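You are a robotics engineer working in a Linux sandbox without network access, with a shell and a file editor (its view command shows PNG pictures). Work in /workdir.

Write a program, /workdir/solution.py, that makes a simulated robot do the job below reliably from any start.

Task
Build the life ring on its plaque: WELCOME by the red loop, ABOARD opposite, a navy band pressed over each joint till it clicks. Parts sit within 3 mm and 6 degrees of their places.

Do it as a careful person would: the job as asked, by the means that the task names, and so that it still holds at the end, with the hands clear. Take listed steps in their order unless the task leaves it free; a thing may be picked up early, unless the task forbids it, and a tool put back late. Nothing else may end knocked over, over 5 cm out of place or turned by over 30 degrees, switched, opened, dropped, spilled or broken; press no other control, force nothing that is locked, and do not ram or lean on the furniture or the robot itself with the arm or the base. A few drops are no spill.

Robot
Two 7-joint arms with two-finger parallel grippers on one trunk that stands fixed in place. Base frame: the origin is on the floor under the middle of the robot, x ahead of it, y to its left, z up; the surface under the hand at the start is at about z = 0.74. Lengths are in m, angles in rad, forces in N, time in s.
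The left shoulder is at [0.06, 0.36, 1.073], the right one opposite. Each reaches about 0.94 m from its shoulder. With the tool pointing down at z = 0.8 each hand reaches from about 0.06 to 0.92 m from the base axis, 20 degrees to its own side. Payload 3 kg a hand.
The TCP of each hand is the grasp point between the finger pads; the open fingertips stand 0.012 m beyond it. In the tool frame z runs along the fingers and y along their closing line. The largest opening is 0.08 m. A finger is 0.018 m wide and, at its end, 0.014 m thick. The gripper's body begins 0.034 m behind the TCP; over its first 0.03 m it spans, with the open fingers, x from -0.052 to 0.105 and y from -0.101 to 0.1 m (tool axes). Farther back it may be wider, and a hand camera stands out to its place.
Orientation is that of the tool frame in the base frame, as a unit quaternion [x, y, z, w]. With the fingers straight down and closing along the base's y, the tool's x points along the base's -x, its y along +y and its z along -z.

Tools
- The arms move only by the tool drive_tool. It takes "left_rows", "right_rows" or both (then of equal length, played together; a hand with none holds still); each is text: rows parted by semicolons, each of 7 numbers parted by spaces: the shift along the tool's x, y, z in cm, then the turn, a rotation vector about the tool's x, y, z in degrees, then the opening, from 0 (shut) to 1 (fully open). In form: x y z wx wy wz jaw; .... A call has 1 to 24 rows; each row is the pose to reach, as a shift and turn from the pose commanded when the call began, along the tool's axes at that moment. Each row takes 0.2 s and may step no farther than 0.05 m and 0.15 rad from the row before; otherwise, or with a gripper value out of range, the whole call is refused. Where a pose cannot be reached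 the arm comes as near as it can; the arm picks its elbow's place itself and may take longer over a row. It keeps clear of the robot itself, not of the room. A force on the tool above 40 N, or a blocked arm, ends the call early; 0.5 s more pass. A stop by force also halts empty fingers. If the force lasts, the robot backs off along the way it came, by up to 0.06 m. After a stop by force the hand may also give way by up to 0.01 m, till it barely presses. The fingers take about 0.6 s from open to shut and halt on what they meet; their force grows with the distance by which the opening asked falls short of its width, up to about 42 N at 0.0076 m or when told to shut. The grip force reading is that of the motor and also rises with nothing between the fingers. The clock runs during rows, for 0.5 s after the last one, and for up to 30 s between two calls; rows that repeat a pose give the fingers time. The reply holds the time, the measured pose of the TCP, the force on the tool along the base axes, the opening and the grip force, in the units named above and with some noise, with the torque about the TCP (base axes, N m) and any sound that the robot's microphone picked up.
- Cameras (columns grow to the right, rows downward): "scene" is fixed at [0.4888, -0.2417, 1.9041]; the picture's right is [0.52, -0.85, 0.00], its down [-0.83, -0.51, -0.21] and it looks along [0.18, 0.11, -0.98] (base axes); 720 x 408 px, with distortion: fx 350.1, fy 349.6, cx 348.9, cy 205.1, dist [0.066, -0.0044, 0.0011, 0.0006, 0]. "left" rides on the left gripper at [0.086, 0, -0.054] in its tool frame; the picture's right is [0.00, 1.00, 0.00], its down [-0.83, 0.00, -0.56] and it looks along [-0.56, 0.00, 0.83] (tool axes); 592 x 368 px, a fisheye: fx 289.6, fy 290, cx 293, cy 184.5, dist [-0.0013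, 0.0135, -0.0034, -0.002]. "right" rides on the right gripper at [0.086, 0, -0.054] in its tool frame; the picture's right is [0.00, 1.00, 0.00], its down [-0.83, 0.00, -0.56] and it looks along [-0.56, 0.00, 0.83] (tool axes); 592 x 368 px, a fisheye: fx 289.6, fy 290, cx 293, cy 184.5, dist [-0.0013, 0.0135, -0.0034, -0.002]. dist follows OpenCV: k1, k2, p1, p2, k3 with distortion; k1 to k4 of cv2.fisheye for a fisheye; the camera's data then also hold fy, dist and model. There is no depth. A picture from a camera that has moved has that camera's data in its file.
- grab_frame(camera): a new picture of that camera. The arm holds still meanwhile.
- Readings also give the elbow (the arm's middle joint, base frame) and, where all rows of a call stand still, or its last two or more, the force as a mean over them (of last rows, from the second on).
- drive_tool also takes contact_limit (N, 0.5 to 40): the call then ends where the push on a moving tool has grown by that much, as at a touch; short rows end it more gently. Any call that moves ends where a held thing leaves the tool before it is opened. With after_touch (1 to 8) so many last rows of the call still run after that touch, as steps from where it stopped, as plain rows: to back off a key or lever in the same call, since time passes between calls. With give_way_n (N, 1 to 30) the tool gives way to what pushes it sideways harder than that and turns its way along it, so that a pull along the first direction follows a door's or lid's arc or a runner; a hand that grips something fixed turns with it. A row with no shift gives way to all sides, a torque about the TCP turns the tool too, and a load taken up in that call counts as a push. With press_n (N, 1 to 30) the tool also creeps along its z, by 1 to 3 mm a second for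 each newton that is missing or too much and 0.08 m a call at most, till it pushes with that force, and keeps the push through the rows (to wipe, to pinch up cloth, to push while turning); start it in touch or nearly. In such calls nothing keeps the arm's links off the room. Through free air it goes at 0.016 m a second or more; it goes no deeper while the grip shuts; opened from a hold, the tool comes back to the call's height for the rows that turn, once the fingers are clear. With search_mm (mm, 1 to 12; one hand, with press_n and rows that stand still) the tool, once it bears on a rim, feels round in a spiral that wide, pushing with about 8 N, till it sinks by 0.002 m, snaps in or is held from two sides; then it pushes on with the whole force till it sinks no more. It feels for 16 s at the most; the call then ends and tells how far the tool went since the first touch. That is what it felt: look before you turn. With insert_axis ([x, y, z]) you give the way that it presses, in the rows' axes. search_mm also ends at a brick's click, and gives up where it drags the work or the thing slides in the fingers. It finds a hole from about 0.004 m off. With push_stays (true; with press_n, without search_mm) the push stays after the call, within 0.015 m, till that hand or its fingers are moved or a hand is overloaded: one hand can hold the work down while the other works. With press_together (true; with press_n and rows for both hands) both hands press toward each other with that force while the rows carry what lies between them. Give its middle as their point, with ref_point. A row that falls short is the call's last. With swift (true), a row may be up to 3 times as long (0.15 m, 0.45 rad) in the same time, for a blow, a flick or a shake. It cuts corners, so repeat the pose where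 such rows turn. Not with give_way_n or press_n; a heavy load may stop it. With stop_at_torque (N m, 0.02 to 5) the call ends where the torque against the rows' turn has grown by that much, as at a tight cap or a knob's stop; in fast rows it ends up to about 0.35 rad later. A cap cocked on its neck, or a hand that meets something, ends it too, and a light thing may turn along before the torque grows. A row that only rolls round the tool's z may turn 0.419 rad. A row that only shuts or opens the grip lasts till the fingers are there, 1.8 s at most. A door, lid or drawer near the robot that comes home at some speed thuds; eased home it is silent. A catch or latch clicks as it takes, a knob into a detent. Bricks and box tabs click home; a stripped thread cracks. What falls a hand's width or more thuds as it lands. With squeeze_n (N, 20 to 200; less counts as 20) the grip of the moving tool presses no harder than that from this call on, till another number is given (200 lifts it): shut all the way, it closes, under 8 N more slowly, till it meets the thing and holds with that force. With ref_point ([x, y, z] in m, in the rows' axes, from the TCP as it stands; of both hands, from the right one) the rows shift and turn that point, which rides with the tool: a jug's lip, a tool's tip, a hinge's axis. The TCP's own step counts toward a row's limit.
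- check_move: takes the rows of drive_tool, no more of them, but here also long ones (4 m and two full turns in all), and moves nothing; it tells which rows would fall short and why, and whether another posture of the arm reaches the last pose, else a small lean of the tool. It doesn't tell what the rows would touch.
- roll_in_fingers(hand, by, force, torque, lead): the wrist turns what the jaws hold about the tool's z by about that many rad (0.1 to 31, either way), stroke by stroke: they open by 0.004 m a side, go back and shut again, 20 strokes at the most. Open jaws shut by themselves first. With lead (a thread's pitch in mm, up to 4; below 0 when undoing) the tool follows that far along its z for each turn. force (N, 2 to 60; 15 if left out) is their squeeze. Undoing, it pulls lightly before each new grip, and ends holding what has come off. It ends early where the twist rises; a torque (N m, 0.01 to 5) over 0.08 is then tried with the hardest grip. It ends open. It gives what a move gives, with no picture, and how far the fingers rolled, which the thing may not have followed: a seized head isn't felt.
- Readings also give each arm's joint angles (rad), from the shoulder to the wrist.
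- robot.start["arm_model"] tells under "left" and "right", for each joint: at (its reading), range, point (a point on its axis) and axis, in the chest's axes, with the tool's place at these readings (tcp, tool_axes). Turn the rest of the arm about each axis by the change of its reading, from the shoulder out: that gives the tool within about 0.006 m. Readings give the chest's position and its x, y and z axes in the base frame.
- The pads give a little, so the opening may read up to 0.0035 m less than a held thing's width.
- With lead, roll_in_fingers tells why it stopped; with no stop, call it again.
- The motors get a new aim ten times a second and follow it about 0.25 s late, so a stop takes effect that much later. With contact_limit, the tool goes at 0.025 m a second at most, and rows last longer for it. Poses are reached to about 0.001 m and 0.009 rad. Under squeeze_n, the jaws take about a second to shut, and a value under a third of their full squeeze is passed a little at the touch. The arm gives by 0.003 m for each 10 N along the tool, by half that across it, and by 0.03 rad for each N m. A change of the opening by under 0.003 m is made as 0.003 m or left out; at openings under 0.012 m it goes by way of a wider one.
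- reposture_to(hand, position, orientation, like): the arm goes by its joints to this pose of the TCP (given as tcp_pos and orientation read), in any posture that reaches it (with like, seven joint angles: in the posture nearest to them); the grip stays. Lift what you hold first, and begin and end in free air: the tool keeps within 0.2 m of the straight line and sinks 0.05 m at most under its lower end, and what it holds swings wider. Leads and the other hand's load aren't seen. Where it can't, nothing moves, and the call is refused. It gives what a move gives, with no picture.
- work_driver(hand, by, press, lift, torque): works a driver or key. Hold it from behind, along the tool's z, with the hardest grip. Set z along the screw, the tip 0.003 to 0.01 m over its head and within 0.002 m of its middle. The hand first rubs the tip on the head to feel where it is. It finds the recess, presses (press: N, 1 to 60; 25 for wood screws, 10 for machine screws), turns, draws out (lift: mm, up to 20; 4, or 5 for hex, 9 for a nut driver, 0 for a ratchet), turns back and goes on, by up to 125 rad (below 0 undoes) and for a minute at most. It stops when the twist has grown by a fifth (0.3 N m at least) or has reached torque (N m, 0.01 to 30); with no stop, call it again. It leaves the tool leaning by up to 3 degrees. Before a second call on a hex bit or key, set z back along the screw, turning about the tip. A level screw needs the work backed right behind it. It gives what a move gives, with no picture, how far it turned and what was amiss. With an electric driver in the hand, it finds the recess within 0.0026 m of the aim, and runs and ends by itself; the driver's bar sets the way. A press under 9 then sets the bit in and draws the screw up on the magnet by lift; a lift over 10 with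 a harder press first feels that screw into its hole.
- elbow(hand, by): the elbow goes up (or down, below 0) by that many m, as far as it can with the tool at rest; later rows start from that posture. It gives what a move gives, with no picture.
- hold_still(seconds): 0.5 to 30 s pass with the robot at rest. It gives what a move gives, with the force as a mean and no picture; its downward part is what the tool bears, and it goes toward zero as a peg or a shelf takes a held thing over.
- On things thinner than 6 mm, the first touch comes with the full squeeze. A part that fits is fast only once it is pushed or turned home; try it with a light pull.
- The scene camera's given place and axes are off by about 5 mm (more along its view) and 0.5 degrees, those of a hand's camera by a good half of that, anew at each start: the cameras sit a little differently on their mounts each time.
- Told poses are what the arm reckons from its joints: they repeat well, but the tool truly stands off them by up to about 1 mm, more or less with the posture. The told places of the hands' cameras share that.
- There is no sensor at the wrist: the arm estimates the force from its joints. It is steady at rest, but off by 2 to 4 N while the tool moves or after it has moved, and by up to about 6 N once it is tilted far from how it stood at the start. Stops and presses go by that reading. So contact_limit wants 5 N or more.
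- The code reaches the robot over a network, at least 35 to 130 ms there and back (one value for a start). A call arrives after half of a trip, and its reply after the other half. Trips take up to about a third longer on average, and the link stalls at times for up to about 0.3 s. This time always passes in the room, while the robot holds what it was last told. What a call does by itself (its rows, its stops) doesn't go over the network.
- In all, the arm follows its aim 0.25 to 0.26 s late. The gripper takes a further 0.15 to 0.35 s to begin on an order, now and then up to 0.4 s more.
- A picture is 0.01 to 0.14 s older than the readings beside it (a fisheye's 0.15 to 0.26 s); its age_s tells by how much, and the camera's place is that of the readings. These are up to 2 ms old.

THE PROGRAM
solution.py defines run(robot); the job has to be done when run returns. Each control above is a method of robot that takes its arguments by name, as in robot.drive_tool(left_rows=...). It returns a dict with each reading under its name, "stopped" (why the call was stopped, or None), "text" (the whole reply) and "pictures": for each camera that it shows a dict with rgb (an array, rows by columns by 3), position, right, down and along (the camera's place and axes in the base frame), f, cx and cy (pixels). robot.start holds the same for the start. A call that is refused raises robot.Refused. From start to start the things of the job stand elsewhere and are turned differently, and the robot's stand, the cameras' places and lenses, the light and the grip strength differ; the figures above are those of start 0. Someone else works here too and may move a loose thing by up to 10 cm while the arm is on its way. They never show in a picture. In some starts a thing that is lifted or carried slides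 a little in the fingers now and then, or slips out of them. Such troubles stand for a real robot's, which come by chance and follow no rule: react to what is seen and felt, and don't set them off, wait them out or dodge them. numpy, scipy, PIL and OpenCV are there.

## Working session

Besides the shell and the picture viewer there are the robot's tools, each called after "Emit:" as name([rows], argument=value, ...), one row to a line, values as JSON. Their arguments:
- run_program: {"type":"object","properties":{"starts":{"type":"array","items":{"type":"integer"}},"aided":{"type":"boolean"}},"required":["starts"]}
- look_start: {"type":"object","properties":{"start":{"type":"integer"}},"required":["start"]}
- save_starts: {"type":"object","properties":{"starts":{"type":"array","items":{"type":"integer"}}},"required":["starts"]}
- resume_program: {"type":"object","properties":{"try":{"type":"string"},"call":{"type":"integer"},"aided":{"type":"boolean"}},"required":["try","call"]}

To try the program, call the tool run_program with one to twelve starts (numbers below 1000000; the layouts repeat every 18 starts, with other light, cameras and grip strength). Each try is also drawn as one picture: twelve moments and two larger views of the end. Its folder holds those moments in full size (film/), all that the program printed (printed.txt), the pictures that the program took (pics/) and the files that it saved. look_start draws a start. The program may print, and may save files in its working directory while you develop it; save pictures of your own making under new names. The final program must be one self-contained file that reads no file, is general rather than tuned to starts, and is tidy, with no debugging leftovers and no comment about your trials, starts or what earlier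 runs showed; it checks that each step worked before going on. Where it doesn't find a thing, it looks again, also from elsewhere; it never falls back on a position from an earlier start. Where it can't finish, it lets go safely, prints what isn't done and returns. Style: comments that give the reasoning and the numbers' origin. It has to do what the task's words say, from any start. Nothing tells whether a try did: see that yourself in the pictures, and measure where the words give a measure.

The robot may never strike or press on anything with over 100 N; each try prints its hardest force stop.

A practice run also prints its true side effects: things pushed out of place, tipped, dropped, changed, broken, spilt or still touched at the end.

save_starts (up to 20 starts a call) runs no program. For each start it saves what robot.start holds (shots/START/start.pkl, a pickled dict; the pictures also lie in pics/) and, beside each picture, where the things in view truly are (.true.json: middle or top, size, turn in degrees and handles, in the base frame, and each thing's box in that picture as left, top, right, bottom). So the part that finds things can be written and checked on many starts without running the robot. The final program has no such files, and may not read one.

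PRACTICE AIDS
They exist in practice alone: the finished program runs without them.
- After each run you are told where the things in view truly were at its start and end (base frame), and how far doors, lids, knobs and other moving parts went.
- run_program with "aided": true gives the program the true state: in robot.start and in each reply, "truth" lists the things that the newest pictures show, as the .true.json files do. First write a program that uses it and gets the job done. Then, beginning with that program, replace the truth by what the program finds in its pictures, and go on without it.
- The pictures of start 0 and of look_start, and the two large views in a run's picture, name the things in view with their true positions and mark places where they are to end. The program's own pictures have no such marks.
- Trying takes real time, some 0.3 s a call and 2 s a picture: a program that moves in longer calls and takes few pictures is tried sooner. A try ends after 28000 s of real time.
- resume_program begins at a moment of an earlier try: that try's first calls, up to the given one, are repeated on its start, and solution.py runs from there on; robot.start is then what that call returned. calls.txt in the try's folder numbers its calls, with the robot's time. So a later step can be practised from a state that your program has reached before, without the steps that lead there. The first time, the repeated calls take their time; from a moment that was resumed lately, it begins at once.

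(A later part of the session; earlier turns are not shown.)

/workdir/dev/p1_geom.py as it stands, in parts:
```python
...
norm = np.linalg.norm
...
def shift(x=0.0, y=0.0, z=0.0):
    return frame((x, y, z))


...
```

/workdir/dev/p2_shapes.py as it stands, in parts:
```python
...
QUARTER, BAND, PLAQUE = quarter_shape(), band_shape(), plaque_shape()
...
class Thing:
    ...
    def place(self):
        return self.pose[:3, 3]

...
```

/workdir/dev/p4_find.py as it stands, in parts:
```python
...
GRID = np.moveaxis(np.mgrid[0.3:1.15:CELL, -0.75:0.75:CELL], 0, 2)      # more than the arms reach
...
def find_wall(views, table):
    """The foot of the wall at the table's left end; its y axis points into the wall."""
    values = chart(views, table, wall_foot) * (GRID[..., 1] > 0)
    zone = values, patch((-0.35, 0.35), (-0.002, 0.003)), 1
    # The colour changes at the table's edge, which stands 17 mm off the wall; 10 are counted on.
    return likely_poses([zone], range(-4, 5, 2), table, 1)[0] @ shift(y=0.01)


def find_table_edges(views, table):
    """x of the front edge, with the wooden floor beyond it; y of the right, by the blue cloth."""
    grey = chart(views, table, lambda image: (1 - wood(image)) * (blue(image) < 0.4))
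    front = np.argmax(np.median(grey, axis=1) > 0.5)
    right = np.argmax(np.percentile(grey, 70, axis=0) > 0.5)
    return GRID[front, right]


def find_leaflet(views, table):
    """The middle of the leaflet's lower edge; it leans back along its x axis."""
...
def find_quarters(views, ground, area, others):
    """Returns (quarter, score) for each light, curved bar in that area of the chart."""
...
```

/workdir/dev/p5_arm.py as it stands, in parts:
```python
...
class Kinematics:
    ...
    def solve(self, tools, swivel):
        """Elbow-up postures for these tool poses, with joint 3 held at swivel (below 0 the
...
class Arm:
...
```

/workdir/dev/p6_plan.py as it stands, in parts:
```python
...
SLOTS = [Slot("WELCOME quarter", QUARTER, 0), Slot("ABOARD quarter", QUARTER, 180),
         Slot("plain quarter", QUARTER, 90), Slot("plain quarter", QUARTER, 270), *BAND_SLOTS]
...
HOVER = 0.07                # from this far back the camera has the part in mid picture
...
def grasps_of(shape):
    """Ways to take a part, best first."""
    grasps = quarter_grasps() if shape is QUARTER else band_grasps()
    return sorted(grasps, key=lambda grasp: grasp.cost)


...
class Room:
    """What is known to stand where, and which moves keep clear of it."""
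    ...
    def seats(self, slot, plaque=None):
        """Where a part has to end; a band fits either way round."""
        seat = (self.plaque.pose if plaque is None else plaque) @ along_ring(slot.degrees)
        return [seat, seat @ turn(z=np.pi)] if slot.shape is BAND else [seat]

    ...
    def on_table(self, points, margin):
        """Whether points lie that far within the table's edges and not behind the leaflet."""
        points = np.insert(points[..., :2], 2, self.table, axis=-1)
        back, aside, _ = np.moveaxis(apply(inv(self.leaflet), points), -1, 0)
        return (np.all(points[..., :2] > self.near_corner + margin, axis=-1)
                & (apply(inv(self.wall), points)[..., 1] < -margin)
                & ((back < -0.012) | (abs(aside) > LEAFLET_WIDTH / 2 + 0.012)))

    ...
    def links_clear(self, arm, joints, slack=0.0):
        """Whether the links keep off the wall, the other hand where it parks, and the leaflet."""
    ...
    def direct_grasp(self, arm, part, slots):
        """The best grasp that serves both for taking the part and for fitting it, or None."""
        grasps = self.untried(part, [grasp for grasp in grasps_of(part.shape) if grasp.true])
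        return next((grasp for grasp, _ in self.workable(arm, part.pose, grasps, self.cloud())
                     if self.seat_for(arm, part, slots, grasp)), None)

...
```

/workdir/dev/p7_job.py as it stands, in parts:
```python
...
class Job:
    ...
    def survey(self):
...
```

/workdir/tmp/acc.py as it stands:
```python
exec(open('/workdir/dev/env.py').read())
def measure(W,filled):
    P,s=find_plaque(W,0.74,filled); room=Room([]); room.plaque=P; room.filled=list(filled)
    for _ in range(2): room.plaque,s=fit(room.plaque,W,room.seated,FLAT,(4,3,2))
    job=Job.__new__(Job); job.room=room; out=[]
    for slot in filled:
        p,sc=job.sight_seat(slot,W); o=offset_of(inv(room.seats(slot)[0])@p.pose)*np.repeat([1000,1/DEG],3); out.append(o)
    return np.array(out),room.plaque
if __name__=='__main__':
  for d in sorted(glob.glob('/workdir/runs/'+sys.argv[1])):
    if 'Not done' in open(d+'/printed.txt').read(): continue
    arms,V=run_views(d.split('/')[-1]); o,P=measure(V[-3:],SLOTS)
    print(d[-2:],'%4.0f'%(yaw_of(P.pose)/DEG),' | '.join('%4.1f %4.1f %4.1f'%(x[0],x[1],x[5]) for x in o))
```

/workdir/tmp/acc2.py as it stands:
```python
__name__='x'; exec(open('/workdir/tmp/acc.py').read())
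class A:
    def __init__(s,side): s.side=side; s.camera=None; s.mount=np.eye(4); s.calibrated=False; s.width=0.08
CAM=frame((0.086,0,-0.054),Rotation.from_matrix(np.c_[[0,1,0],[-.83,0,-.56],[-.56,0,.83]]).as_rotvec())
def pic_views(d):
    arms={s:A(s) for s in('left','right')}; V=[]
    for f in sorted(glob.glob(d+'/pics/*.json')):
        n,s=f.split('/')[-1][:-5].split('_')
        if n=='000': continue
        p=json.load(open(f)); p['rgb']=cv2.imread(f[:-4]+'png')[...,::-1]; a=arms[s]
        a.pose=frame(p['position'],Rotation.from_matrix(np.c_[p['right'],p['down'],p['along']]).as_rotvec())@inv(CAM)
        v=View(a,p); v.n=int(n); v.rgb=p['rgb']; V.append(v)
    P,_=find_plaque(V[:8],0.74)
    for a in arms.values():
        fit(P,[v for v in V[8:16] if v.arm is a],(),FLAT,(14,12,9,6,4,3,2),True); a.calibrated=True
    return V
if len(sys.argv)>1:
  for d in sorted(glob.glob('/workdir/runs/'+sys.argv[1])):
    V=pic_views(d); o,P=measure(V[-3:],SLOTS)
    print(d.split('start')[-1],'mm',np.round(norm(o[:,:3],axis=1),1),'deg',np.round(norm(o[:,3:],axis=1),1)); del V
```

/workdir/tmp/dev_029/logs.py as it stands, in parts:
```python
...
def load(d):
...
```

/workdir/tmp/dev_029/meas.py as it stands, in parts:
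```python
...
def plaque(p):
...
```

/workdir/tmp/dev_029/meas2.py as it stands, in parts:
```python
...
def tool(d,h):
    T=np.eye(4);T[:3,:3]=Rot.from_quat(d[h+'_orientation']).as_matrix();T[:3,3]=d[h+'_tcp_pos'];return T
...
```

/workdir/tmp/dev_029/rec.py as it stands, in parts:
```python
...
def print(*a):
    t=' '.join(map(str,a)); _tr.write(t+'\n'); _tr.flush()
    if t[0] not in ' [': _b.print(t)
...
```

Emit:
run_program(starts=[114,115,116,117,118,119,120,121,122,123,124,125])

```text
start 114: the program ran to its end; ended at 535 s after 321 calls; force stops 0; side effects: none; picture: runs/035_start114/film.png
truly, at the start (base frame, m): round plaque middle [0.718, 0.03, 0.753], turned -77.0 degrees; welcome ring quarter middle [0.836, 0.519, 0.763], turned 45.0 degrees; aboard ring quarter middle [0.655, 0.471, 0.763], turned -49.0 degrees; plain ring quarter middle [0.839, -0.407, 0.761], turned 129.0 degrees; plain ring quarter middle [0.629, -0.44, 0.763], turned -94.0 degrees; navy band middle [0.749, 0.261, 0.765], turned -161.0 degrees; navy band middle [0.629, 0.276, 0.761], turned 146.0 degrees; navy band middle [0.706, -0.177, 0.761], turned -173.0 degrees; navy band middle [0.632, -0.183, 0.761], turned -177.0 degrees; life ring parts board middle [0.697, -0.329, 0.744], turned -83.0 degrees; life ring parts board middle [0.73, 0.369, 0.744], turned -89.0 degrees
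truly, at the end (base frame, m): round plaque middle [0.714, 0.029, 0.753], turned -78.0 degrees; welcome ring quarter middle [0.772, 0.041, 0.768], turned -78.0 degrees; aboard ring quarter middle [0.62, 0.009, 0.768], turned 102.0 degrees; plain ring quarter middle [0.679, 0.102, 0.768], turned 13.0 degrees; plain ring quarter middle [0.712, -0.052, 0.768], turned -169.0 degrees; navy band middle [0.624, 0.072, 0.77], turned 102.0 degrees; navy band middle [0.743, 0.099, 0.77], turned -168.0 degrees; navy band middle [0.769, -0.023, 0.77], turned -79.0 degrees; navy band middle [0.648, -0.047, 0.77], turned 11.0 degrees; life ring parts board middle [0.697, -0.329, 0.744], turned -83.0 degrees; life ring parts board middle [0.73, 0.369, 0.744], turned -89.0 degrees
The life ring is built: all parts were seen in their places, and the bands clicked.

start 115: the program ran to its end; ended at 1135 s after 649 calls; force stops 0; side effects: none; picture: runs/035_start115/film.png
truly, at the start (base frame, m): round plaque middle [0.699, 0.006, 0.753], turned -97.0 degrees; welcome ring quarter middle [0.792, 0.416, 0.763], turned -87.0 degrees; aboard ring quarter middle [0.655, 0.456, 0.763], turned 35.0 degrees; plain ring quarter middle [0.854, -0.447, 0.763], turned 81.0 degrees; plain ring quarter middle [0.673, -0.406, 0.763], turned 93.0 degrees; navy band middle [0.794, 0.261, 0.765], turned -132.0 degrees; navy band middle [0.642, 0.247, 0.765], turned -60.0 degrees; navy band middle [0.849, -0.304, 0.765], turned 108.0 degrees; navy band middle [0.715, -0.232, 0.765], turned -142.0 degrees; life ring parts board middle [0.754, -0.332, 0.744], turned -97.0 degrees; life ring parts board middle [0.729, 0.353, 0.744], turned -87.0 degrees
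truly, at the end (base frame, m): round plaque middle [0.695, 0.005, 0.753], turned -97.0 degrees; welcome ring quarter middle [0.754, -0.001, 0.768], turned -97.0 degrees; aboard ring quarter middle [0.599, 0.017, 0.768], turned 83.0 degrees; plain ring quarter middle [0.685, 0.085, 0.768], turned -6.0 degrees; plain ring quarter middle [0.667, -0.071, 0.768], turned 173.0 degrees; navy band middle [0.745, 0.062, 0.77], turned 173.0 degrees; navy band middle [0.623, 0.076, 0.77], turned 83.0 degrees; navy band middle [0.608, -0.046, 0.77], turned 173.0 degrees; navy band middle [0.73, -0.061, 0.77], turned -97.0 degrees; life ring parts board middle [0.729, 0.353, 0.744], turned -87.0 degrees; life ring parts board middle [0.754, -0.332, 0.744], turned -97.0 degrees
Looking again: the ABOARD quarter cannot be fitted as it sits in the fingers.
Looking again: the ABOARD quarter cannot be fitted as it sits in the fingers.
Looking again: the ABOARD quarter cannot be fitted as it sits in the fingers.
Looking again: something slipped from the left hand.
Looking again: the ABOARD quarter cannot be fitted as it sits in the fingers.
Looking again: the ABOARD quarter cannot be fitted as it sits in the fingers.
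Looking again: the ABOARD quarter cannot be fitted as it sits in the fingers.
Looking again: something slipped from the left hand.
Looking again: something slipped from the right hand.
The life ring is built: all parts were seen in their places, and the bands clicked.

start 116: the program ran to its end; ended at 390 s after 264 calls; force stops 0; side effects: none; picture: runs/035_start116/film.png
truly, at the start (base frame, m): round plaque middle [0.598, 0.056, 0.753], turned -88.0 degrees; welcome ring quarter middle [0.674, 0.53, 0.763], turned 100.0 degrees; aboard ring quarter middle [0.528, 0.512, 0.763], turned 94.0 degrees; plain ring quarter middle [0.655, -0.418, 0.763], turned 96.0 degrees; plain ring quarter middle [0.535, -0.409, 0.763], turned -69.0 degrees; navy band middle [0.7, 0.376, 0.765], turned -62.0 degrees; navy band middle [0.543, 0.273, 0.765], turned -47.0 degrees; navy band middle [0.737, -0.148, 0.761], turned -48.0 degrees; navy band middle [0.517, -0.172, 0.765], turned -138.0 degrees; life ring parts board middle [0.607, 0.421, 0.744], turned -76.0 degrees; life ring parts board middle [0.613, -0.283, 0.744], turned -88.0 degrees; leaflet middle [0.901, 0.127, 0.873], turned -92.0 degrees
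truly, at the end (base frame, m): round plaque middle [0.598, 0.056, 0.753], turned -88.0 degrees; welcome ring quarter middle [0.659, 0.058, 0.768], turned -88.0 degrees; aboard ring quarter middle [0.501, 0.053, 0.768], turned 91.0 degrees; plain ring quarter middle [0.578, 0.134, 0.768], turned 2.0 degrees; plain ring quarter middle [0.582, -0.024, 0.768], turned -178.0 degrees; navy band middle [0.64, 0.119, 0.77], turned -178.0 degrees; navy band middle [0.516, 0.115, 0.77], turned -89.0 degrees; navy band middle [0.644, -0.004, 0.77], turned -88.0 degrees; navy band middle [0.52, -0.009, 0.77], turned 2.0 degrees; life ring parts board middle [0.613, -0.283, 0.744], turned -88.0 degrees; life ring parts board middle [0.607, 0.421, 0.744], turned -76.0 degrees; shredded paper tuft middle [0.328, -0.716, 0.983], turned -60.0 degrees; left small pail handle middle [0.347, -0.758, 0.929], turned to -0.0 degrees (shut 0.0, open 266.0)
truly, parts that move: left small pail handle turns from 0 (shut) to 266 (open) degrees: -0 at the start, -0 to -0 on the way, -0 at the end
The life ring is built: all parts were seen in their places, and the bands clicked.

start 117: the program ran to its end; ended at 588 s after 375 calls; force stops 0; side effects: none; picture: runs/035_start117/film.png
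truly, at the start (base frame, m): round plaque middle [0.738, 0.007, 0.753], turned 92.0 degrees; welcome ring quarter middle [0.844, 0.44, 0.763], turned -69.0 degrees; aboard ring quarter middle [0.68, 0.441, 0.763], turned 68.0 degrees; plain ring quarter middle [0.81, -0.434, 0.763], turned 140.0 degrees; plain ring quarter middle [0.68, -0.449, 0.763], turned 92.0 degrees; navy band middle [0.895, 0.32, 0.765], turned 99.0 degrees; navy band middle [0.762, 0.325, 0.765], turned -137.0 degrees; navy band middle [0.847, -0.271, 0.761], turned 142.0 degrees; navy band middle [0.662, -0.247, 0.765], turned -124.0 degrees; life ring parts board middle [0.729, -0.315, 0.744], turned -91.0 degrees; life ring parts board middle [0.769, 0.367, 0.744], turned -68.0 degrees
truly, at the end (base frame, m): round plaque middle [0.735, 0.007, 0.753], turned 93.0 degrees; welcome ring quarter middle [0.674, 0.004, 0.768], turned 93.0 degrees; aboard ring quarter middle [0.83, 0.012, 0.768], turned -87.0 degrees; plain ring quarter middle [0.748, 0.087, 0.768], turned 3.0 degrees; plain ring quarter middle [0.756, -0.071, 0.768], turned -177.0 degrees; navy band middle [0.687, 0.067, 0.77], turned -87.0 degrees; navy band middle [0.811, 0.073, 0.77], turned -177.0 degrees; navy band middle [0.694, -0.057, 0.77], turned 2.0 degrees; navy band middle [0.817, -0.05, 0.77], turned -87.0 degrees; life ring parts board middle [0.729, -0.315, 0.744], turned -91.0 degrees
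The life ring is built: all parts were seen in their places, and the bands clicked.

start 118: the program ran to its end; ended at 979 s after 491 calls; force stops 0; side effects: none; picture: runs/035_start118/film.png
truly, at the start (base frame, m): round plaque middle [0.668, -0.031, 0.753], turned 94.0 degrees; welcome ring quarter middle [0.799, 0.359, 0.762], turned 30.0 degrees; aboard ring quarter middle [0.557, 0.395, 0.763], turned 3.0 degrees; plain ring quarter middle [0.775, -0.452, 0.763], turned -151.0 degrees; plain ring quarter middle [0.596, -0.396, 0.763], turned -155.0 degrees; navy band middle [0.758, 0.168, 0.761], turned -79.0 degrees; navy band middle [0.594, 0.296, 0.765], turned 86.0 degrees; navy band middle [0.808, -0.315, 0.761], turned -22.0 degrees; navy band middle [0.673, -0.236, 0.765], turned 86.0 degrees; life ring parts board middle [0.665, 0.326, 0.744], turned -97.0 degrees; life ring parts board middle [0.691, -0.36, 0.744], turned -93.0 degrees
truly, at the end (base frame, m): round plaque middle [0.533, -0.016, 0.753], turned 97.0 degrees; welcome ring quarter middle [0.473, -0.023, 0.768], turned 97.0 degrees; aboard ring quarter middle [0.519, 0.507, 0.754], turned 13.0 degrees; plain ring quarter middle [0.775, -0.452, 0.763], turned -151.0 degrees; plain ring quarter middle [0.596, -0.396, 0.763], turned -155.0 degrees; navy band middle [0.758, 0.168, 0.761], turned -79.0 degrees; navy band middle [0.594, 0.296, 0.765], turned 86.0 degrees; navy band middle [0.808, -0.315, 0.761], turned -22.0 degrees; navy band middle [0.673, -0.236, 0.765], turned 86.0 degrees; life ring parts board middle [0.665, 0.326, 0.744], turned -97.0 degrees; life ring parts board middle [0.691, -0.36, 0.744], turned -93.0 degrees
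Looking again: the plaque is not where it was seen.
Looking again: something slipped from the left hand.
Looking again: something slipped from the left hand.
Looking again: something slipped from the left hand.
Looking again: the upturned quarter is not where it was seen.
Looking again: the upturned quarter had to be pushed clear.
Looking again: no loose ABOARD quarter was found.
Looking again: the upturned quarter lies where no hand can take it.
Looking again: no loose ABOARD quarter was found.
Looking again: no loose ABOARD quarter was found.
Looking again: no loose ABOARD quarter was found.
Looking again: the upturned quarter lies where no hand can take it.
Not done: ABOARD quarter at 180 degrees, plain quarter at 90 degrees, plain quarter at 270 degrees, band at 45 degrees, band at 135 degrees, band at 225 degrees, band at 315 degrees (the upturned quarter lies where no hand can take it).

start 119: the program ran to its end; ended at 464 s after 298 calls; force stops 0; side effects: none; picture: runs/035_start119/film.png
truly, at the start (base frame, m): round plaque middle [0.608, 0.043, 0.753], turned 98.0 degrees; welcome ring quarter middle [0.826, 0.5, 0.762], turned -161.0 degrees; aboard ring quarter middle [0.611, 0.339, 0.763], turned -3.0 degrees; plain ring quarter middle [0.818, -0.339, 0.763], turned -86.0 degrees; plain ring quarter middle [0.676, -0.35, 0.763], turned 16.0 degrees; navy band middle [0.787, 0.332, 0.765], turned -50.0 degrees; navy band middle [0.664, 0.25, 0.765], turned 63.0 degrees; navy band middle [0.766, -0.187, 0.765], turned -3.0 degrees; navy band middle [0.626, -0.218, 0.761], turned 9.0 degrees; life ring parts board middle [0.696, 0.385, 0.744], turned -91.0 degrees; life ring parts board middle [0.749, -0.283, 0.744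], turned -86.0 degrees; leaflet middle [0.973, 0.141, 0.873], turned -98.0 degrees
truly, at the end (base frame, m): round plaque middle [0.605, 0.039, 0.753], turned 99.0 degrees; welcome ring quarter middle [0.545, 0.029, 0.768], turned 100.0 degrees; aboard ring quarter middle [0.7, 0.054, 0.768], turned -81.0 degrees; plain ring quarter middle [0.61, 0.119, 0.768], turned 9.0 degrees; plain ring quarter middle [0.635, -0.036, 0.768], turned -171.0 degrees; navy band middle [0.551, 0.093, 0.77], turned 99.0 degrees; navy band middle [0.674, 0.112, 0.77], turned 9.0 degrees; navy band middle [0.694, -0.009, 0.77], turned 99.0 degrees; navy band middle [0.572, -0.029, 0.77], turned -171.0 degrees; life ring parts board middle [0.696, 0.385, 0.744], turned -91.0 degrees; life ring parts board middle [0.749, -0.283, 0.744], turned -86.0 degrees; left small pail handle middle [0.447, -0.758, 0.929], turned to -0.0 degrees (shut 0.0, open 266.0)
truly, parts that move: left small pail handle turns from 0 (shut) to 266 (open) degrees: -0 at the start, -0 to -0 on the way, -0 at the end
The life ring is built: all parts were seen in their places, and the bands clicked.

start 120: the program ran to its end; ended at 763 s after 449 calls; force stops 0; side effects: none; picture: runs/035_start120/film.png
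truly, at the start (base frame, m): round plaque middle [0.691, 0.043, 0.753], turned -87.0 degrees; welcome ring quarter middle [0.826, 0.495, 0.763], turned 173.0 degrees; aboard ring quarter middle [0.709, 0.428, 0.763], turned 171.0 degrees; plain ring quarter middle [0.789, -0.405, 0.763], turned 46.0 degrees; plain ring quarter middle [0.629, -0.331, 0.763], turned 62.0 degrees; navy band middle [0.765, 0.251, 0.761], turned 63.0 degrees; navy band middle [0.635, 0.325, 0.765], turned 17.0 degrees; navy band middle [0.822, -0.146, 0.765], turned -167.0 degrees; navy band middle [0.603, -0.162, 0.761], turned -34.0 degrees; life ring parts board middle [0.715, -0.275, 0.744], turned -90.0 degrees; life ring parts board middle [0.7, 0.414, 0.744], turned -104.0 degrees
truly, at the end (base frame, m): round plaque middle [0.686, 0.042, 0.753], turned -88.0 degrees; welcome ring quarter middle [0.745, 0.045, 0.768], turned -88.0 degrees; aboard ring quarter middle [0.59, 0.038, 0.768], turned 92.0 degrees; plain ring quarter middle [0.664, 0.12, 0.768], turned 3.0 degrees; plain ring quarter middle [0.67, -0.037, 0.768], turned -179.0 degrees; navy band middle [0.604, 0.101, 0.77], turned -89.0 degrees; navy band middle [0.727, 0.106, 0.77], turned 3.0 degrees; navy band middle [0.607, -0.022, 0.77], turned 2.0 degrees; navy band middle [0.731, -0.017, 0.77], turned 92.0 degrees; shredded paper tuft middle [0.428, -0.716, 0.983], turned -60.0 degrees; life ring parts board middle [0.7, 0.414, 0.744], turned -104.0 degrees; life ring parts board middle [0.715, -0.275, 0.744], turned -90.0 degrees; left small pail handle middle [0.447, -0.758, 0.929], turned to -0.0 degrees (shut 0.0, open 266.0); shredded paper tuft middle [0.349, -0.761, 0.983], turned -60.0 degrees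; small lavender pinwheel middle [0.411, -0.779, 1.032], turned -60.0 degrees
truly, parts that move: left small pail handle turns from 0 (shut) to 266 (open) degrees: -0 at the start, -0 to -0 on the way, -0 at the end
Looking again: the WELCOME quarter cannot be fitted as it sits in the fingers.
Looking again: something slipped from the left hand.
Looking again: something slipped from the left hand.
The life ring is built: all parts were seen in their places, and the bands clicked.

start 121: the program ran to its end; ended at 590 s after 371 calls; force stops 0; side effects: none; picture: runs/035_start121/film.png
truly, at the start (base frame, m): round plaque middle [0.743, 0.056, 0.753], turned -95.0 degrees; welcome ring quarter middle [0.88, 0.55, 0.763], turned -68.0 degrees; aboard ring quarter middle [0.715, 0.477, 0.763], turned -32.0 degrees; plain ring quarter middle [0.881, -0.348, 0.763], turned -124.0 degrees; plain ring quarter middle [0.686, -0.435, 0.763], turned 72.0 degrees; navy band middle [0.818, 0.264, 0.765], turned -22.0 degrees; navy band middle [0.653, 0.362, 0.761], turned -28.0 degrees; navy band middle [0.805, -0.22, 0.765], turned -12.0 degrees; navy band middle [0.692, -0.151, 0.765], turned -1.0 degrees; life ring parts board middle [0.784, -0.29, 0.744], turned -91.0 degrees; life ring parts board middle [0.782, 0.413, 0.744], turned -93.0 degrees
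truly, at the end (base frame, m): round plaque middle [0.739, 0.053, 0.753], turned -91.0 degrees; welcome ring quarter middle [0.799, 0.053, 0.768], turned -90.0 degrees; aboard ring quarter middle [0.643, 0.055, 0.768], turned 90.0 degrees; plain ring quarter middle [0.721, 0.132, 0.768], turned -1.0 degrees; plain ring quarter middle [0.72, -0.025, 0.768], turned 179.0 degrees; navy band middle [0.659, 0.117, 0.77], turned -90.0 degrees; navy band middle [0.783, 0.115, 0.77], turned -1.0 degrees; navy band middle [0.658, -0.007, 0.77], turned 178.0 degrees; navy band middle [0.782, -0.008, 0.77], turned 90.0 degrees; shredded paper tuft middle [0.478, -0.716, 0.983], turned -60.0 degrees; shredded paper tuft middle [0.399, -0.761, 0.983], turned -60.0 degrees; left small pail handle middle [0.497, -0.758, 0.929], turned to -0.0 degrees (shut 0.0, open 266.0)
truly, parts that move: left small pail handle turns from 0 (shut) to 266 (open) degrees: -0 at the start, -0 to -0 on the way, -0 at the end
The life ring is built: all parts were seen in their places, and the bands clicked.

start 122: the program ran to its end; ended at 586 s after 379 calls; force stops 0; side effects: none; picture: runs/035_start122/film.png
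truly, at the start (base frame, m): round plaque middle [0.666, -0.049, 0.753], turned -90.0 degrees; welcome ring quarter middle [0.754, 0.441, 0.763], turned 86.0 degrees; aboard ring quarter middle [0.61, 0.46, 0.763], turned -15.0 degrees; plain ring quarter middle [0.764, -0.463, 0.763], turned -107.0 degrees; plain ring quarter middle [0.607, -0.401, 0.763], turned -37.0 degrees; navy band middle [0.763, 0.24, 0.765], turned -86.0 degrees; navy band middle [0.558, 0.156, 0.761], turned 137.0 degrees; navy band middle [0.793, -0.308, 0.765], turned 143.0 degrees; navy band middle [0.637, -0.232, 0.765], turned 106.0 degrees; life ring parts board middle [0.672, 0.31, 0.744], turned -90.0 degrees; life ring parts board middle [0.682, -0.387, 0.744], turned -98.0 degrees; leaflet middle [0.958, -0.04, 0.873], turned -91.0 degrees
truly, at the end (base frame, m): round plaque middle [0.663, -0.047, 0.753], turned -92.0 degrees; welcome ring quarter middle [0.723, -0.048, 0.768], turned -92.0 degrees; aboard ring quarter middle [0.567, -0.045, 0.768], turned 88.0 degrees; plain ring quarter middle [0.646, 0.032, 0.768], turned -1.0 degrees; plain ring quarter middle [0.642, -0.124, 0.768], turned 178.0 degrees; navy band middle [0.708, 0.015, 0.77], turned 180.0 degrees; navy band middle [0.586, 0.017, 0.77], turned 87.0 degrees; navy band middle [0.581, -0.106, 0.77], turned 178.0 degrees; navy band middle [0.704, -0.109, 0.77], turned 88.0 degrees; life ring parts board middle [0.672, 0.31, 0.744], turned -90.0 degrees; life ring parts board middle [0.682, -0.387, 0.744], turned -98.0 degrees
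Looking again: something slipped from the right hand.
The life ring is built: all parts were seen in their places, and the bands clicked.

start 123: the program ran to its end; ended at 975 s after 556 calls; force stops 0; side effects: none; picture: runs/035_start123/film.png
truly, at the start (base frame, m): round plaque middle [0.733, 0.053, 0.753], turned -96.0 degrees; welcome ring quarter middle [0.822, 0.504, 0.763], turned -1.0 degrees; aboard ring quarter middle [0.652, 0.5, 0.763], turned 115.0 degrees; plain ring quarter middle [0.904, -0.327, 0.763], turned -174.0 degrees; plain ring quarter middle [0.75, -0.325, 0.763], turned -93.0 degrees; navy band middle [0.83, 0.305, 0.765], turned -38.0 degrees; navy band middle [0.695, 0.277, 0.765], turned 99.0 degrees; navy band middle [0.841, -0.171, 0.765], turned -114.0 degrees; navy band middle [0.711, -0.171, 0.765], turned -55.0 degrees; life ring parts board middle [0.726, 0.409, 0.744], turned -70.0 degrees; life ring parts board middle [0.803, -0.268, 0.744], turned -93.0 degrees
truly, at the end (base frame, m): round plaque middle [0.729, 0.052, 0.753], turned -92.0 degrees; welcome ring quarter middle [0.789, 0.049, 0.768], turned -92.0 degrees; aboard ring quarter middle [0.633, 0.056, 0.768], turned 88.0 degrees; plain ring quarter middle [0.708, -0.026, 0.768], turned 178.0 degrees; plain ring quarter middle [0.713, 0.131, 0.768], turned -2.0 degrees; navy band middle [0.652, 0.117, 0.77], turned -93.0 degrees; navy band middle [0.774, 0.112, 0.77], turned -2.0 degrees; navy band middle [0.647, -0.007, 0.77], turned 178.0 degrees; navy band middle [0.77, -0.012, 0.77], turned -92.0 degrees; shredded paper tuft middle [0.478, -0.716, 0.983], turned -60.0 degrees; life ring parts board middle [0.726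, 0.409, 0.744], turned -70.0 degrees; left small pail handle middle [0.497, -0.758, 0.929], turned to -0.0 degrees (shut 0.0, open 266.0)
truly, parts that move: left small pail handle turns from 0 (shut) to 266 (open) degrees: -0 at the start, -0 to -0 on the way, -0 at the end
Looking again: something slipped from the left hand.
Looking again: something slipped from the right hand.
Looking again: something slipped from the right hand.
Looking again: something slipped from the right hand.
The life ring is built: all parts were seen in their places, and the bands clicked.

start 124: the program ran to its end; ended at 592 s after 370 calls; force stops 0; side effects: none; picture: runs/035_start124/film.png
truly, at the start (base frame, m): round plaque middle [0.663, -0.033, 0.753], turned 85.0 degrees; welcome ring quarter middle [0.814, 0.41, 0.763], turned -165.0 degrees; aboard ring quarter middle [0.634, 0.424, 0.763], turned 177.0 degrees; plain ring quarter middle [0.674, -0.348, 0.763], turned -179.0 degrees; plain ring quarter middle [0.604, -0.466, 0.763], turned 3.0 degrees; navy band middle [0.833, 0.256, 0.765], turned 97.0 degrees; navy band middle [0.695, 0.234, 0.765], turned -48.0 degrees; navy band middle [0.841, -0.294, 0.765], turned -99.0 degrees; navy band middle [0.62, -0.258, 0.765], turned -155.0 degrees; life ring parts board middle [0.726, -0.361, 0.744], turned -90.0 degrees; life ring parts board middle [0.718, 0.336, 0.744], turned -82.0 degrees
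truly, at the end (base frame, m): round plaque middle [0.659, -0.028, 0.753], turned 82.0 degrees; welcome ring quarter middle [0.599, -0.019, 0.768], turned 82.0 degrees; aboard ring quarter middle [0.754, -0.041, 0.768], turned -98.0 degrees; plain ring quarter middle [0.688, 0.048, 0.768], turned -8.0 degrees; plain ring quarter middle [0.666, -0.108, 0.768], turned 172.0 degrees; navy band middle [0.624, 0.04, 0.77], turned -97.0 degrees; navy band middle [0.746, 0.022, 0.77], turned 172.0 degrees; navy band middle [0.607, -0.083, 0.77], turned -8.0 degrees; navy band middle [0.73, -0.1, 0.77], turned -99.0 degrees; life ring parts board middle [0.718, 0.336, 0.744], turned -82.0 degrees; life ring parts board middle [0.726, -0.361, 0.744], turned -90.0 degrees
Looking again: something slipped from the right hand.
The life ring is built: all parts were seen in their places, and the bands clicked.

start 125: the program ran to its end; ended at 628 s after 386 calls; force stops 0; side effects: none; picture: runs/035_start125/film.png
truly, at the start (base frame, m): round plaque middle [0.746, -0.06, 0.753], turned -88.0 degrees; welcome ring quarter middle [0.865, 0.424, 0.762], turned -136.0 degrees; aboard ring quarter middle [0.683, 0.393, 0.763], turned 56.0 degrees; plain ring quarter middle [0.864, -0.494, 0.763], turned -156.0 degrees; plain ring quarter middle [0.686, -0.503, 0.763], turned -96.0 degrees; navy band middle [0.83, 0.178, 0.761], turned -84.0 degrees; navy band middle [0.638, 0.184, 0.753], turned -80.0 degrees; navy band middle [0.892, -0.267, 0.765], turned -52.0 degrees; navy band middle [0.704, -0.268, 0.761], turned -56.0 degrees; life ring parts board middle [0.752, 0.325, 0.744], turned -80.0 degrees
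truly, at the end (base frame, m): round plaque middle [0.742, -0.057, 0.753], turned -91.0 degrees; welcome ring quarter middle [0.802, -0.059, 0.768], turned -92.0 degrees; aboard ring quarter middle [0.646, -0.056, 0.768], turned 88.0 degrees; plain ring quarter middle [0.725, 0.021, 0.768], turned 0.0 degrees; plain ring quarter middle [0.721, -0.136, 0.768], turned 178.0 degrees; navy band middle [0.786, 0.004, 0.77], turned 180.0 degrees; navy band middle [0.664, 0.005, 0.77], turned -92.0 degrees; navy band middle [0.66, -0.117, 0.77], turned 179.0 degrees; navy band middle [0.783, -0.12, 0.77], turned -92.0 degrees; life ring parts board middle [0.752, 0.325, 0.744], turned -80.0 degrees
truly, parts that move: left small pail handle turns from 0 (shut) to 266 (open) degrees: -0 at the start, -0 to -0 on the way, -0 at the end
The life ring is built: all parts were seen in their places, and the bands clicked.
```

```bash
cd /workdir; python3 - <<'E'
import json,glob,numpy as np
for s,a,b in ((118,150,999),(115,105,330)):
    o=[]
    for f in sorted(glob.glob('/workdir/runs/035_start%d/pics/*.json'%s)):
        n=f.split('/')[-1][:-5]; p=json.load(open(f))
        if not a<int(n[:3])<b: continue
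        R=np.c_[p['right'],p['down'],p['along']]@np.c_[[0,1,0],[-.83,0,-.56],[-.56,0,.83]].T; t=p['position']-R@[0.086,0,-0.054]
        o.append('.' if t[2]>0.98 else ' %s%s'%(n[:5].replace('_',''),str(np.round(t*100).astype(int).tolist()).replace(' ','')))
    print(s,''.join(o))
E
```

```text
118 ...... 172l[81,34,84] 174l[81,34,80] 178l[80,35,83] 182l[46,-3,82] 185l[46,-3,79] 192l[46,-3,85] 197l[56,40,84] 199l[56,40,81]........ 237l[53,43,84] 239l[54,43,80]........ 277l[51,41,82]........ 310l[42,45,83]........ 343r[49,-7,85] 346r[49,-7,85]........ 375l[76,17,86] 378l[76,17,86]........ 407r[78,-4,92] 410r[78,-4,91] 413r[79,-9,91] 416r[79,-9,91]........ 445l[80,14,92] 448l[80,14,92] 452r[84,-52,97] 455r[84,-52,97] 458r[79,-8,90] 461r[79,-8,90] 464r[47,-6,89] 467r[47,-6,89]........ 496r[52,-11,85] 499r[52,-11,85] 502r[82,-13,88] 505r[77,-15,91] 508r[47,-4,88] 511r[47,-4,88]........
115  109l[65,46,84] 112l[65,46,80] 116l[65,46,82]........ 155l[46,33,83] 157l[46,33,80] 161l[46,33,82]........ 199l[46,33,83] 201l[46,33,80] 205l[46,33,82]........ 243l[46,33,83] 245l[46,33,79] 249l[46,33,82]........ 285l[54,17,84] 287l[54,16,80] 291l[54,15,83]........ 328l[50,18,83]
```

View /workdir/runs/035_start118/film.png

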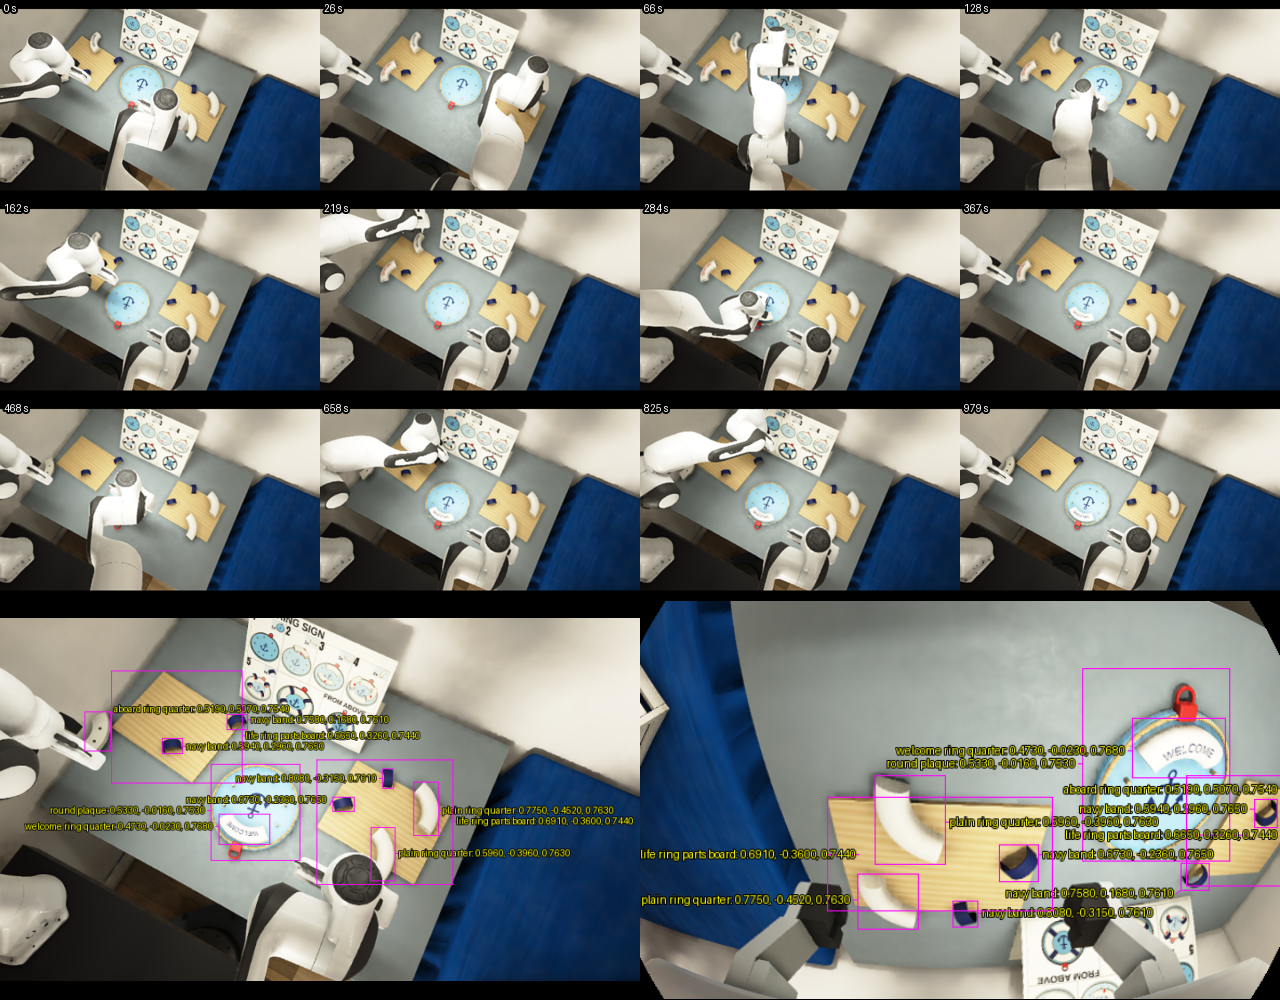

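```bash
cd /workdir && ls runs/035_start118/pics | grep png | sed -n '84,100p' | tr '\n' ' '; cat > tmp/pm.py <<'E'
import cv2,numpy as np,glob,sys
# pm.py run:n run:n ...  -> tmp/a.png
ims=[cv2.imread(glob.glob('/workdir/runs/%s/pics/%03d_*.png'%(a.split(':')[0],int(a.split(':')[1])))[0])[::-1,::-1] for a in sys.argv[1:]]
if len(ims)%2: ims.append(ims[0]*0)
cv2.imwrite('/workdir/tmp/a.png',np.vstack([np.hstack(ims[i:i+2]) for i in range(0,len(ims),2)]))
E
N=$(ls runs/035_start118/pics | grep left.png | cut -c1-3 | awk '$1>310' | sed -n 3p); python3 tmp/pm.py 035_start118:277 035_start118:310 035_start118:$N 035_start115:116 035_start115:161 035_start115:205
```

```text
323_left.png 327_left.png 330_right.png 333_right.png 336_right.png 339_right.png 343_right.png 346_right.png 349_right.png 352_right.png 355_right.png 358_right.png 361_left.png 365_left.png 368_left.png 371_left.png 375_left.png 
```

View /workdir/tmp/a.png

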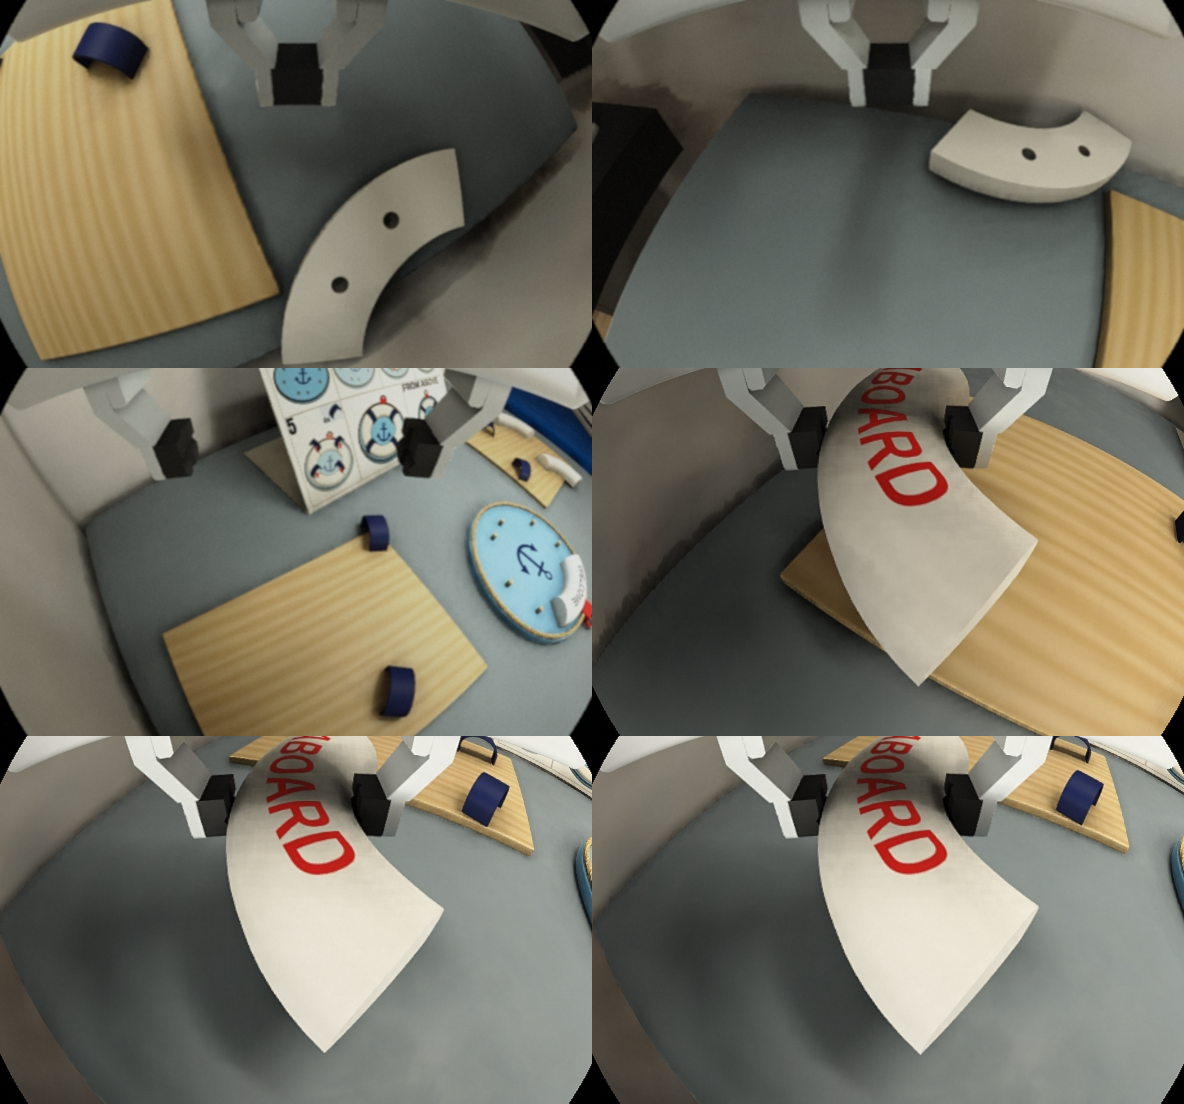

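```bash
cd /workdir && cat > tmp/v9.py <<'E'
sys_argv=__import__('sys').argv; args=sys_argv[1:]; del sys_argv[1:]
exec(open('/workdir/tmp/acc2.py').read())
import pickle
def job_for(logrun,W,filled):
    rd=dict(pickle.load(open('/workdir/runs/%s/log.pkl'%logrun,'rb'))[2]); arms=[Arm(NoRobot,s,rd) for s in('left','right')]
    for a in arms: a.calibrated=True
    job=Job.__new__(Job); job.arms=arms; job.room=Room(arms); job.room.filled=list(filled); job.overlook=lambda:list(W); job.look_at=lambda *a,**k:[]; job.home=None
    return job
def surveys(V):
    H=[v for v in V[:8]+V[16:] if v.tool[2,3]>0.985]; return [H[i:i+8] for i in range(0,len(H),8)]
if args==['115']:
    V=pic_views('/workdir/runs/035_start115'); job=job_for('032_start79',surveys(V)[1],SLOTS[:1]); job.survey(); room=job.room; arm=job.arms[0]
    part=next(p for p in room.loose if p.name[0]=='A'); print(PP(room.plaque.pose),PP(part.pose))
    g=room.direct_grasp(arm,part,[SLOTS[1]]); seat=room.seats(SLOTS[1])[0]; print(g.cost,PP(g.pose),arm.model.limits[6])
    for g in grasps_of(QUARTER)[:2]:
      for sw in (-0.1,-0.35,-0.6,0.15):
        T=seat@g.pose; q,ok=arm.model.solve([T,T@shift(z=-HOVER)],sw); print(sw,np.round(q[:,6],3),ok,room.links_clear(arm,q))
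if args==['118']:
    V=pic_views('/workdir/runs/035_start118'); D={v.n:v for v in V}
    for W in surveys(V)[4:]:
        job=job_for('032_start82',W,SLOTS[:1]); room=job.room
        room.wall,room.leaflet=find_wall(W,.74),find_leaflet(W,.74); room.near_corner=find_table_edges(W,.74)
        F=find_quarters(W,.74,room.on_table(GRID,0.01),[])
        print(W[0].n,'wall',PP(room.wall),[(i,PP(p.pose),p.upturned,round(s,2)) for i,(p,s) in enumerate(F) if norm(p.place[:2]-(0.52,0.5))<0.08])
E
python3 tmp/v9.py 115; python3 tmp/v9.py 118
```

```text
[621.8, 8.0, 754.5] [-0.0, -0.0, -6.7] [458.1, 330.2, 740.7] [0.9, 0.2, 120.3]
0.0 [-0.0, 0.0, 19.0] [-0.0, 0.0, -90.0] [-3.34774  1.77694]
-0.1 [1.991 2.025] [False False] [ True  True]
-0.35 [1.785 1.89 ] [False False] [ True  True]
-0.6 [1.6   1.747] [ True  True] [ True  True]
0.15 [2.206 2.157] [False False] [ True  True]
-0.1 [-1.15  -1.117] [ True  True] [ True  True]
-0.35 [-1.357 -1.251] [ True  True] [ True  True]
-0.6 [-1.541 -1.395] [ True  True] [ True  True]
0.15 [-0.936 -0.985] [ True  True] [ True  True]
250 wall [650.0, 535.0, 740.0] [0.0, 0.0, -0.0] [(1, '[517.9, 490.6, 750.6] [1.0, 3.1, -70.3]', np.False_, np.float64(0.82)), (4, '[467.7, 484.1, 768.7] [-1.0, 0.6, 79.0]', np.True_, np.float64(0.6))]
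283 wall [625.0, 535.0, 740.0] [0.0, 0.0, -0.0] [(2, '[515.4, 488.4, 767.8] [-0.9, -0.3, 110.3]', np.True_, np.float64(0.94)), (4, '[467.0, 484.7, 767.9] [-1.2, 0.1, 78.2]', np.True_, np.float64(0.63))]
317 wall [657.5, 535.0, 740.0] [0.0, 0.0, -0.0] [(2, '[524.5, 497.4, 749.8] [-0.2, 1.8, -78.1]', np.False_, np.float64(0.84)), (5, '[481.1, 503.3, 743.7] [-23.1, -3.5, 81.3]', np.False_, np.float64(0.33))]
349 wall [650.0, 535.0, 740.0] [0.0, 0.0, -0.0] [(2, '[523.3, 495.8, 767.8] [-0.7, -0.5, 102.7]', np.True_, np.float64(0.98)), (4, '[473.1, 499.0, 767.5] [-1.9, 6.4, -97.3]', np.True_, np.float64(0.31))]
381 wall [650.0, 535.0, 740.0] [0.0, 0.0, -0.0] [(1, '[523.3, 495.6, 767.7] [-0.9, -0.4, 102.6]', np.True_, np.float64(0.95)), (4, '[481.0, 503.2, 744.4] [-22.1, -2.8, 81.5]', np.False_, np.float64(0.33))]
419 wall [650.0, 535.0, 740.0] [0.0, 0.0, -0.0] [(1, '[524.5, 497.1, 750.0] [0.9, 1.0, -77.6]', np.False_, np.float64(0.81)), (5, '[473.4, 506.5, 741.6] [-18.2, 2.3, 89.1]', np.False_, np.float64(0.33))]
471 wall [657.5, 537.5, 740.0] [0.0, 0.0, -0.0] [(1, '[524.6, 497.2, 750.6] [-0.6, 2.1, -78.0]', np.False_, np.float64(0.82)), (6, '[480.8, 501.6, 746.1] [-22.6, -3.4, 81.1]', np.False_, np.float64(0.34))]
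514 wall [650.0, 535.0, 740.0] [0.0, 0.0, -0.0] [(2, '[524.4, 498.3, 749.4] [-0.1, 0.7, -76.8]', np.False_, np.float64(0.82)), (5, '[474.4, 498.4, 767.9] [-1.3, 0.2, 70.8]', np.True_, np.float64(0.66))]
```

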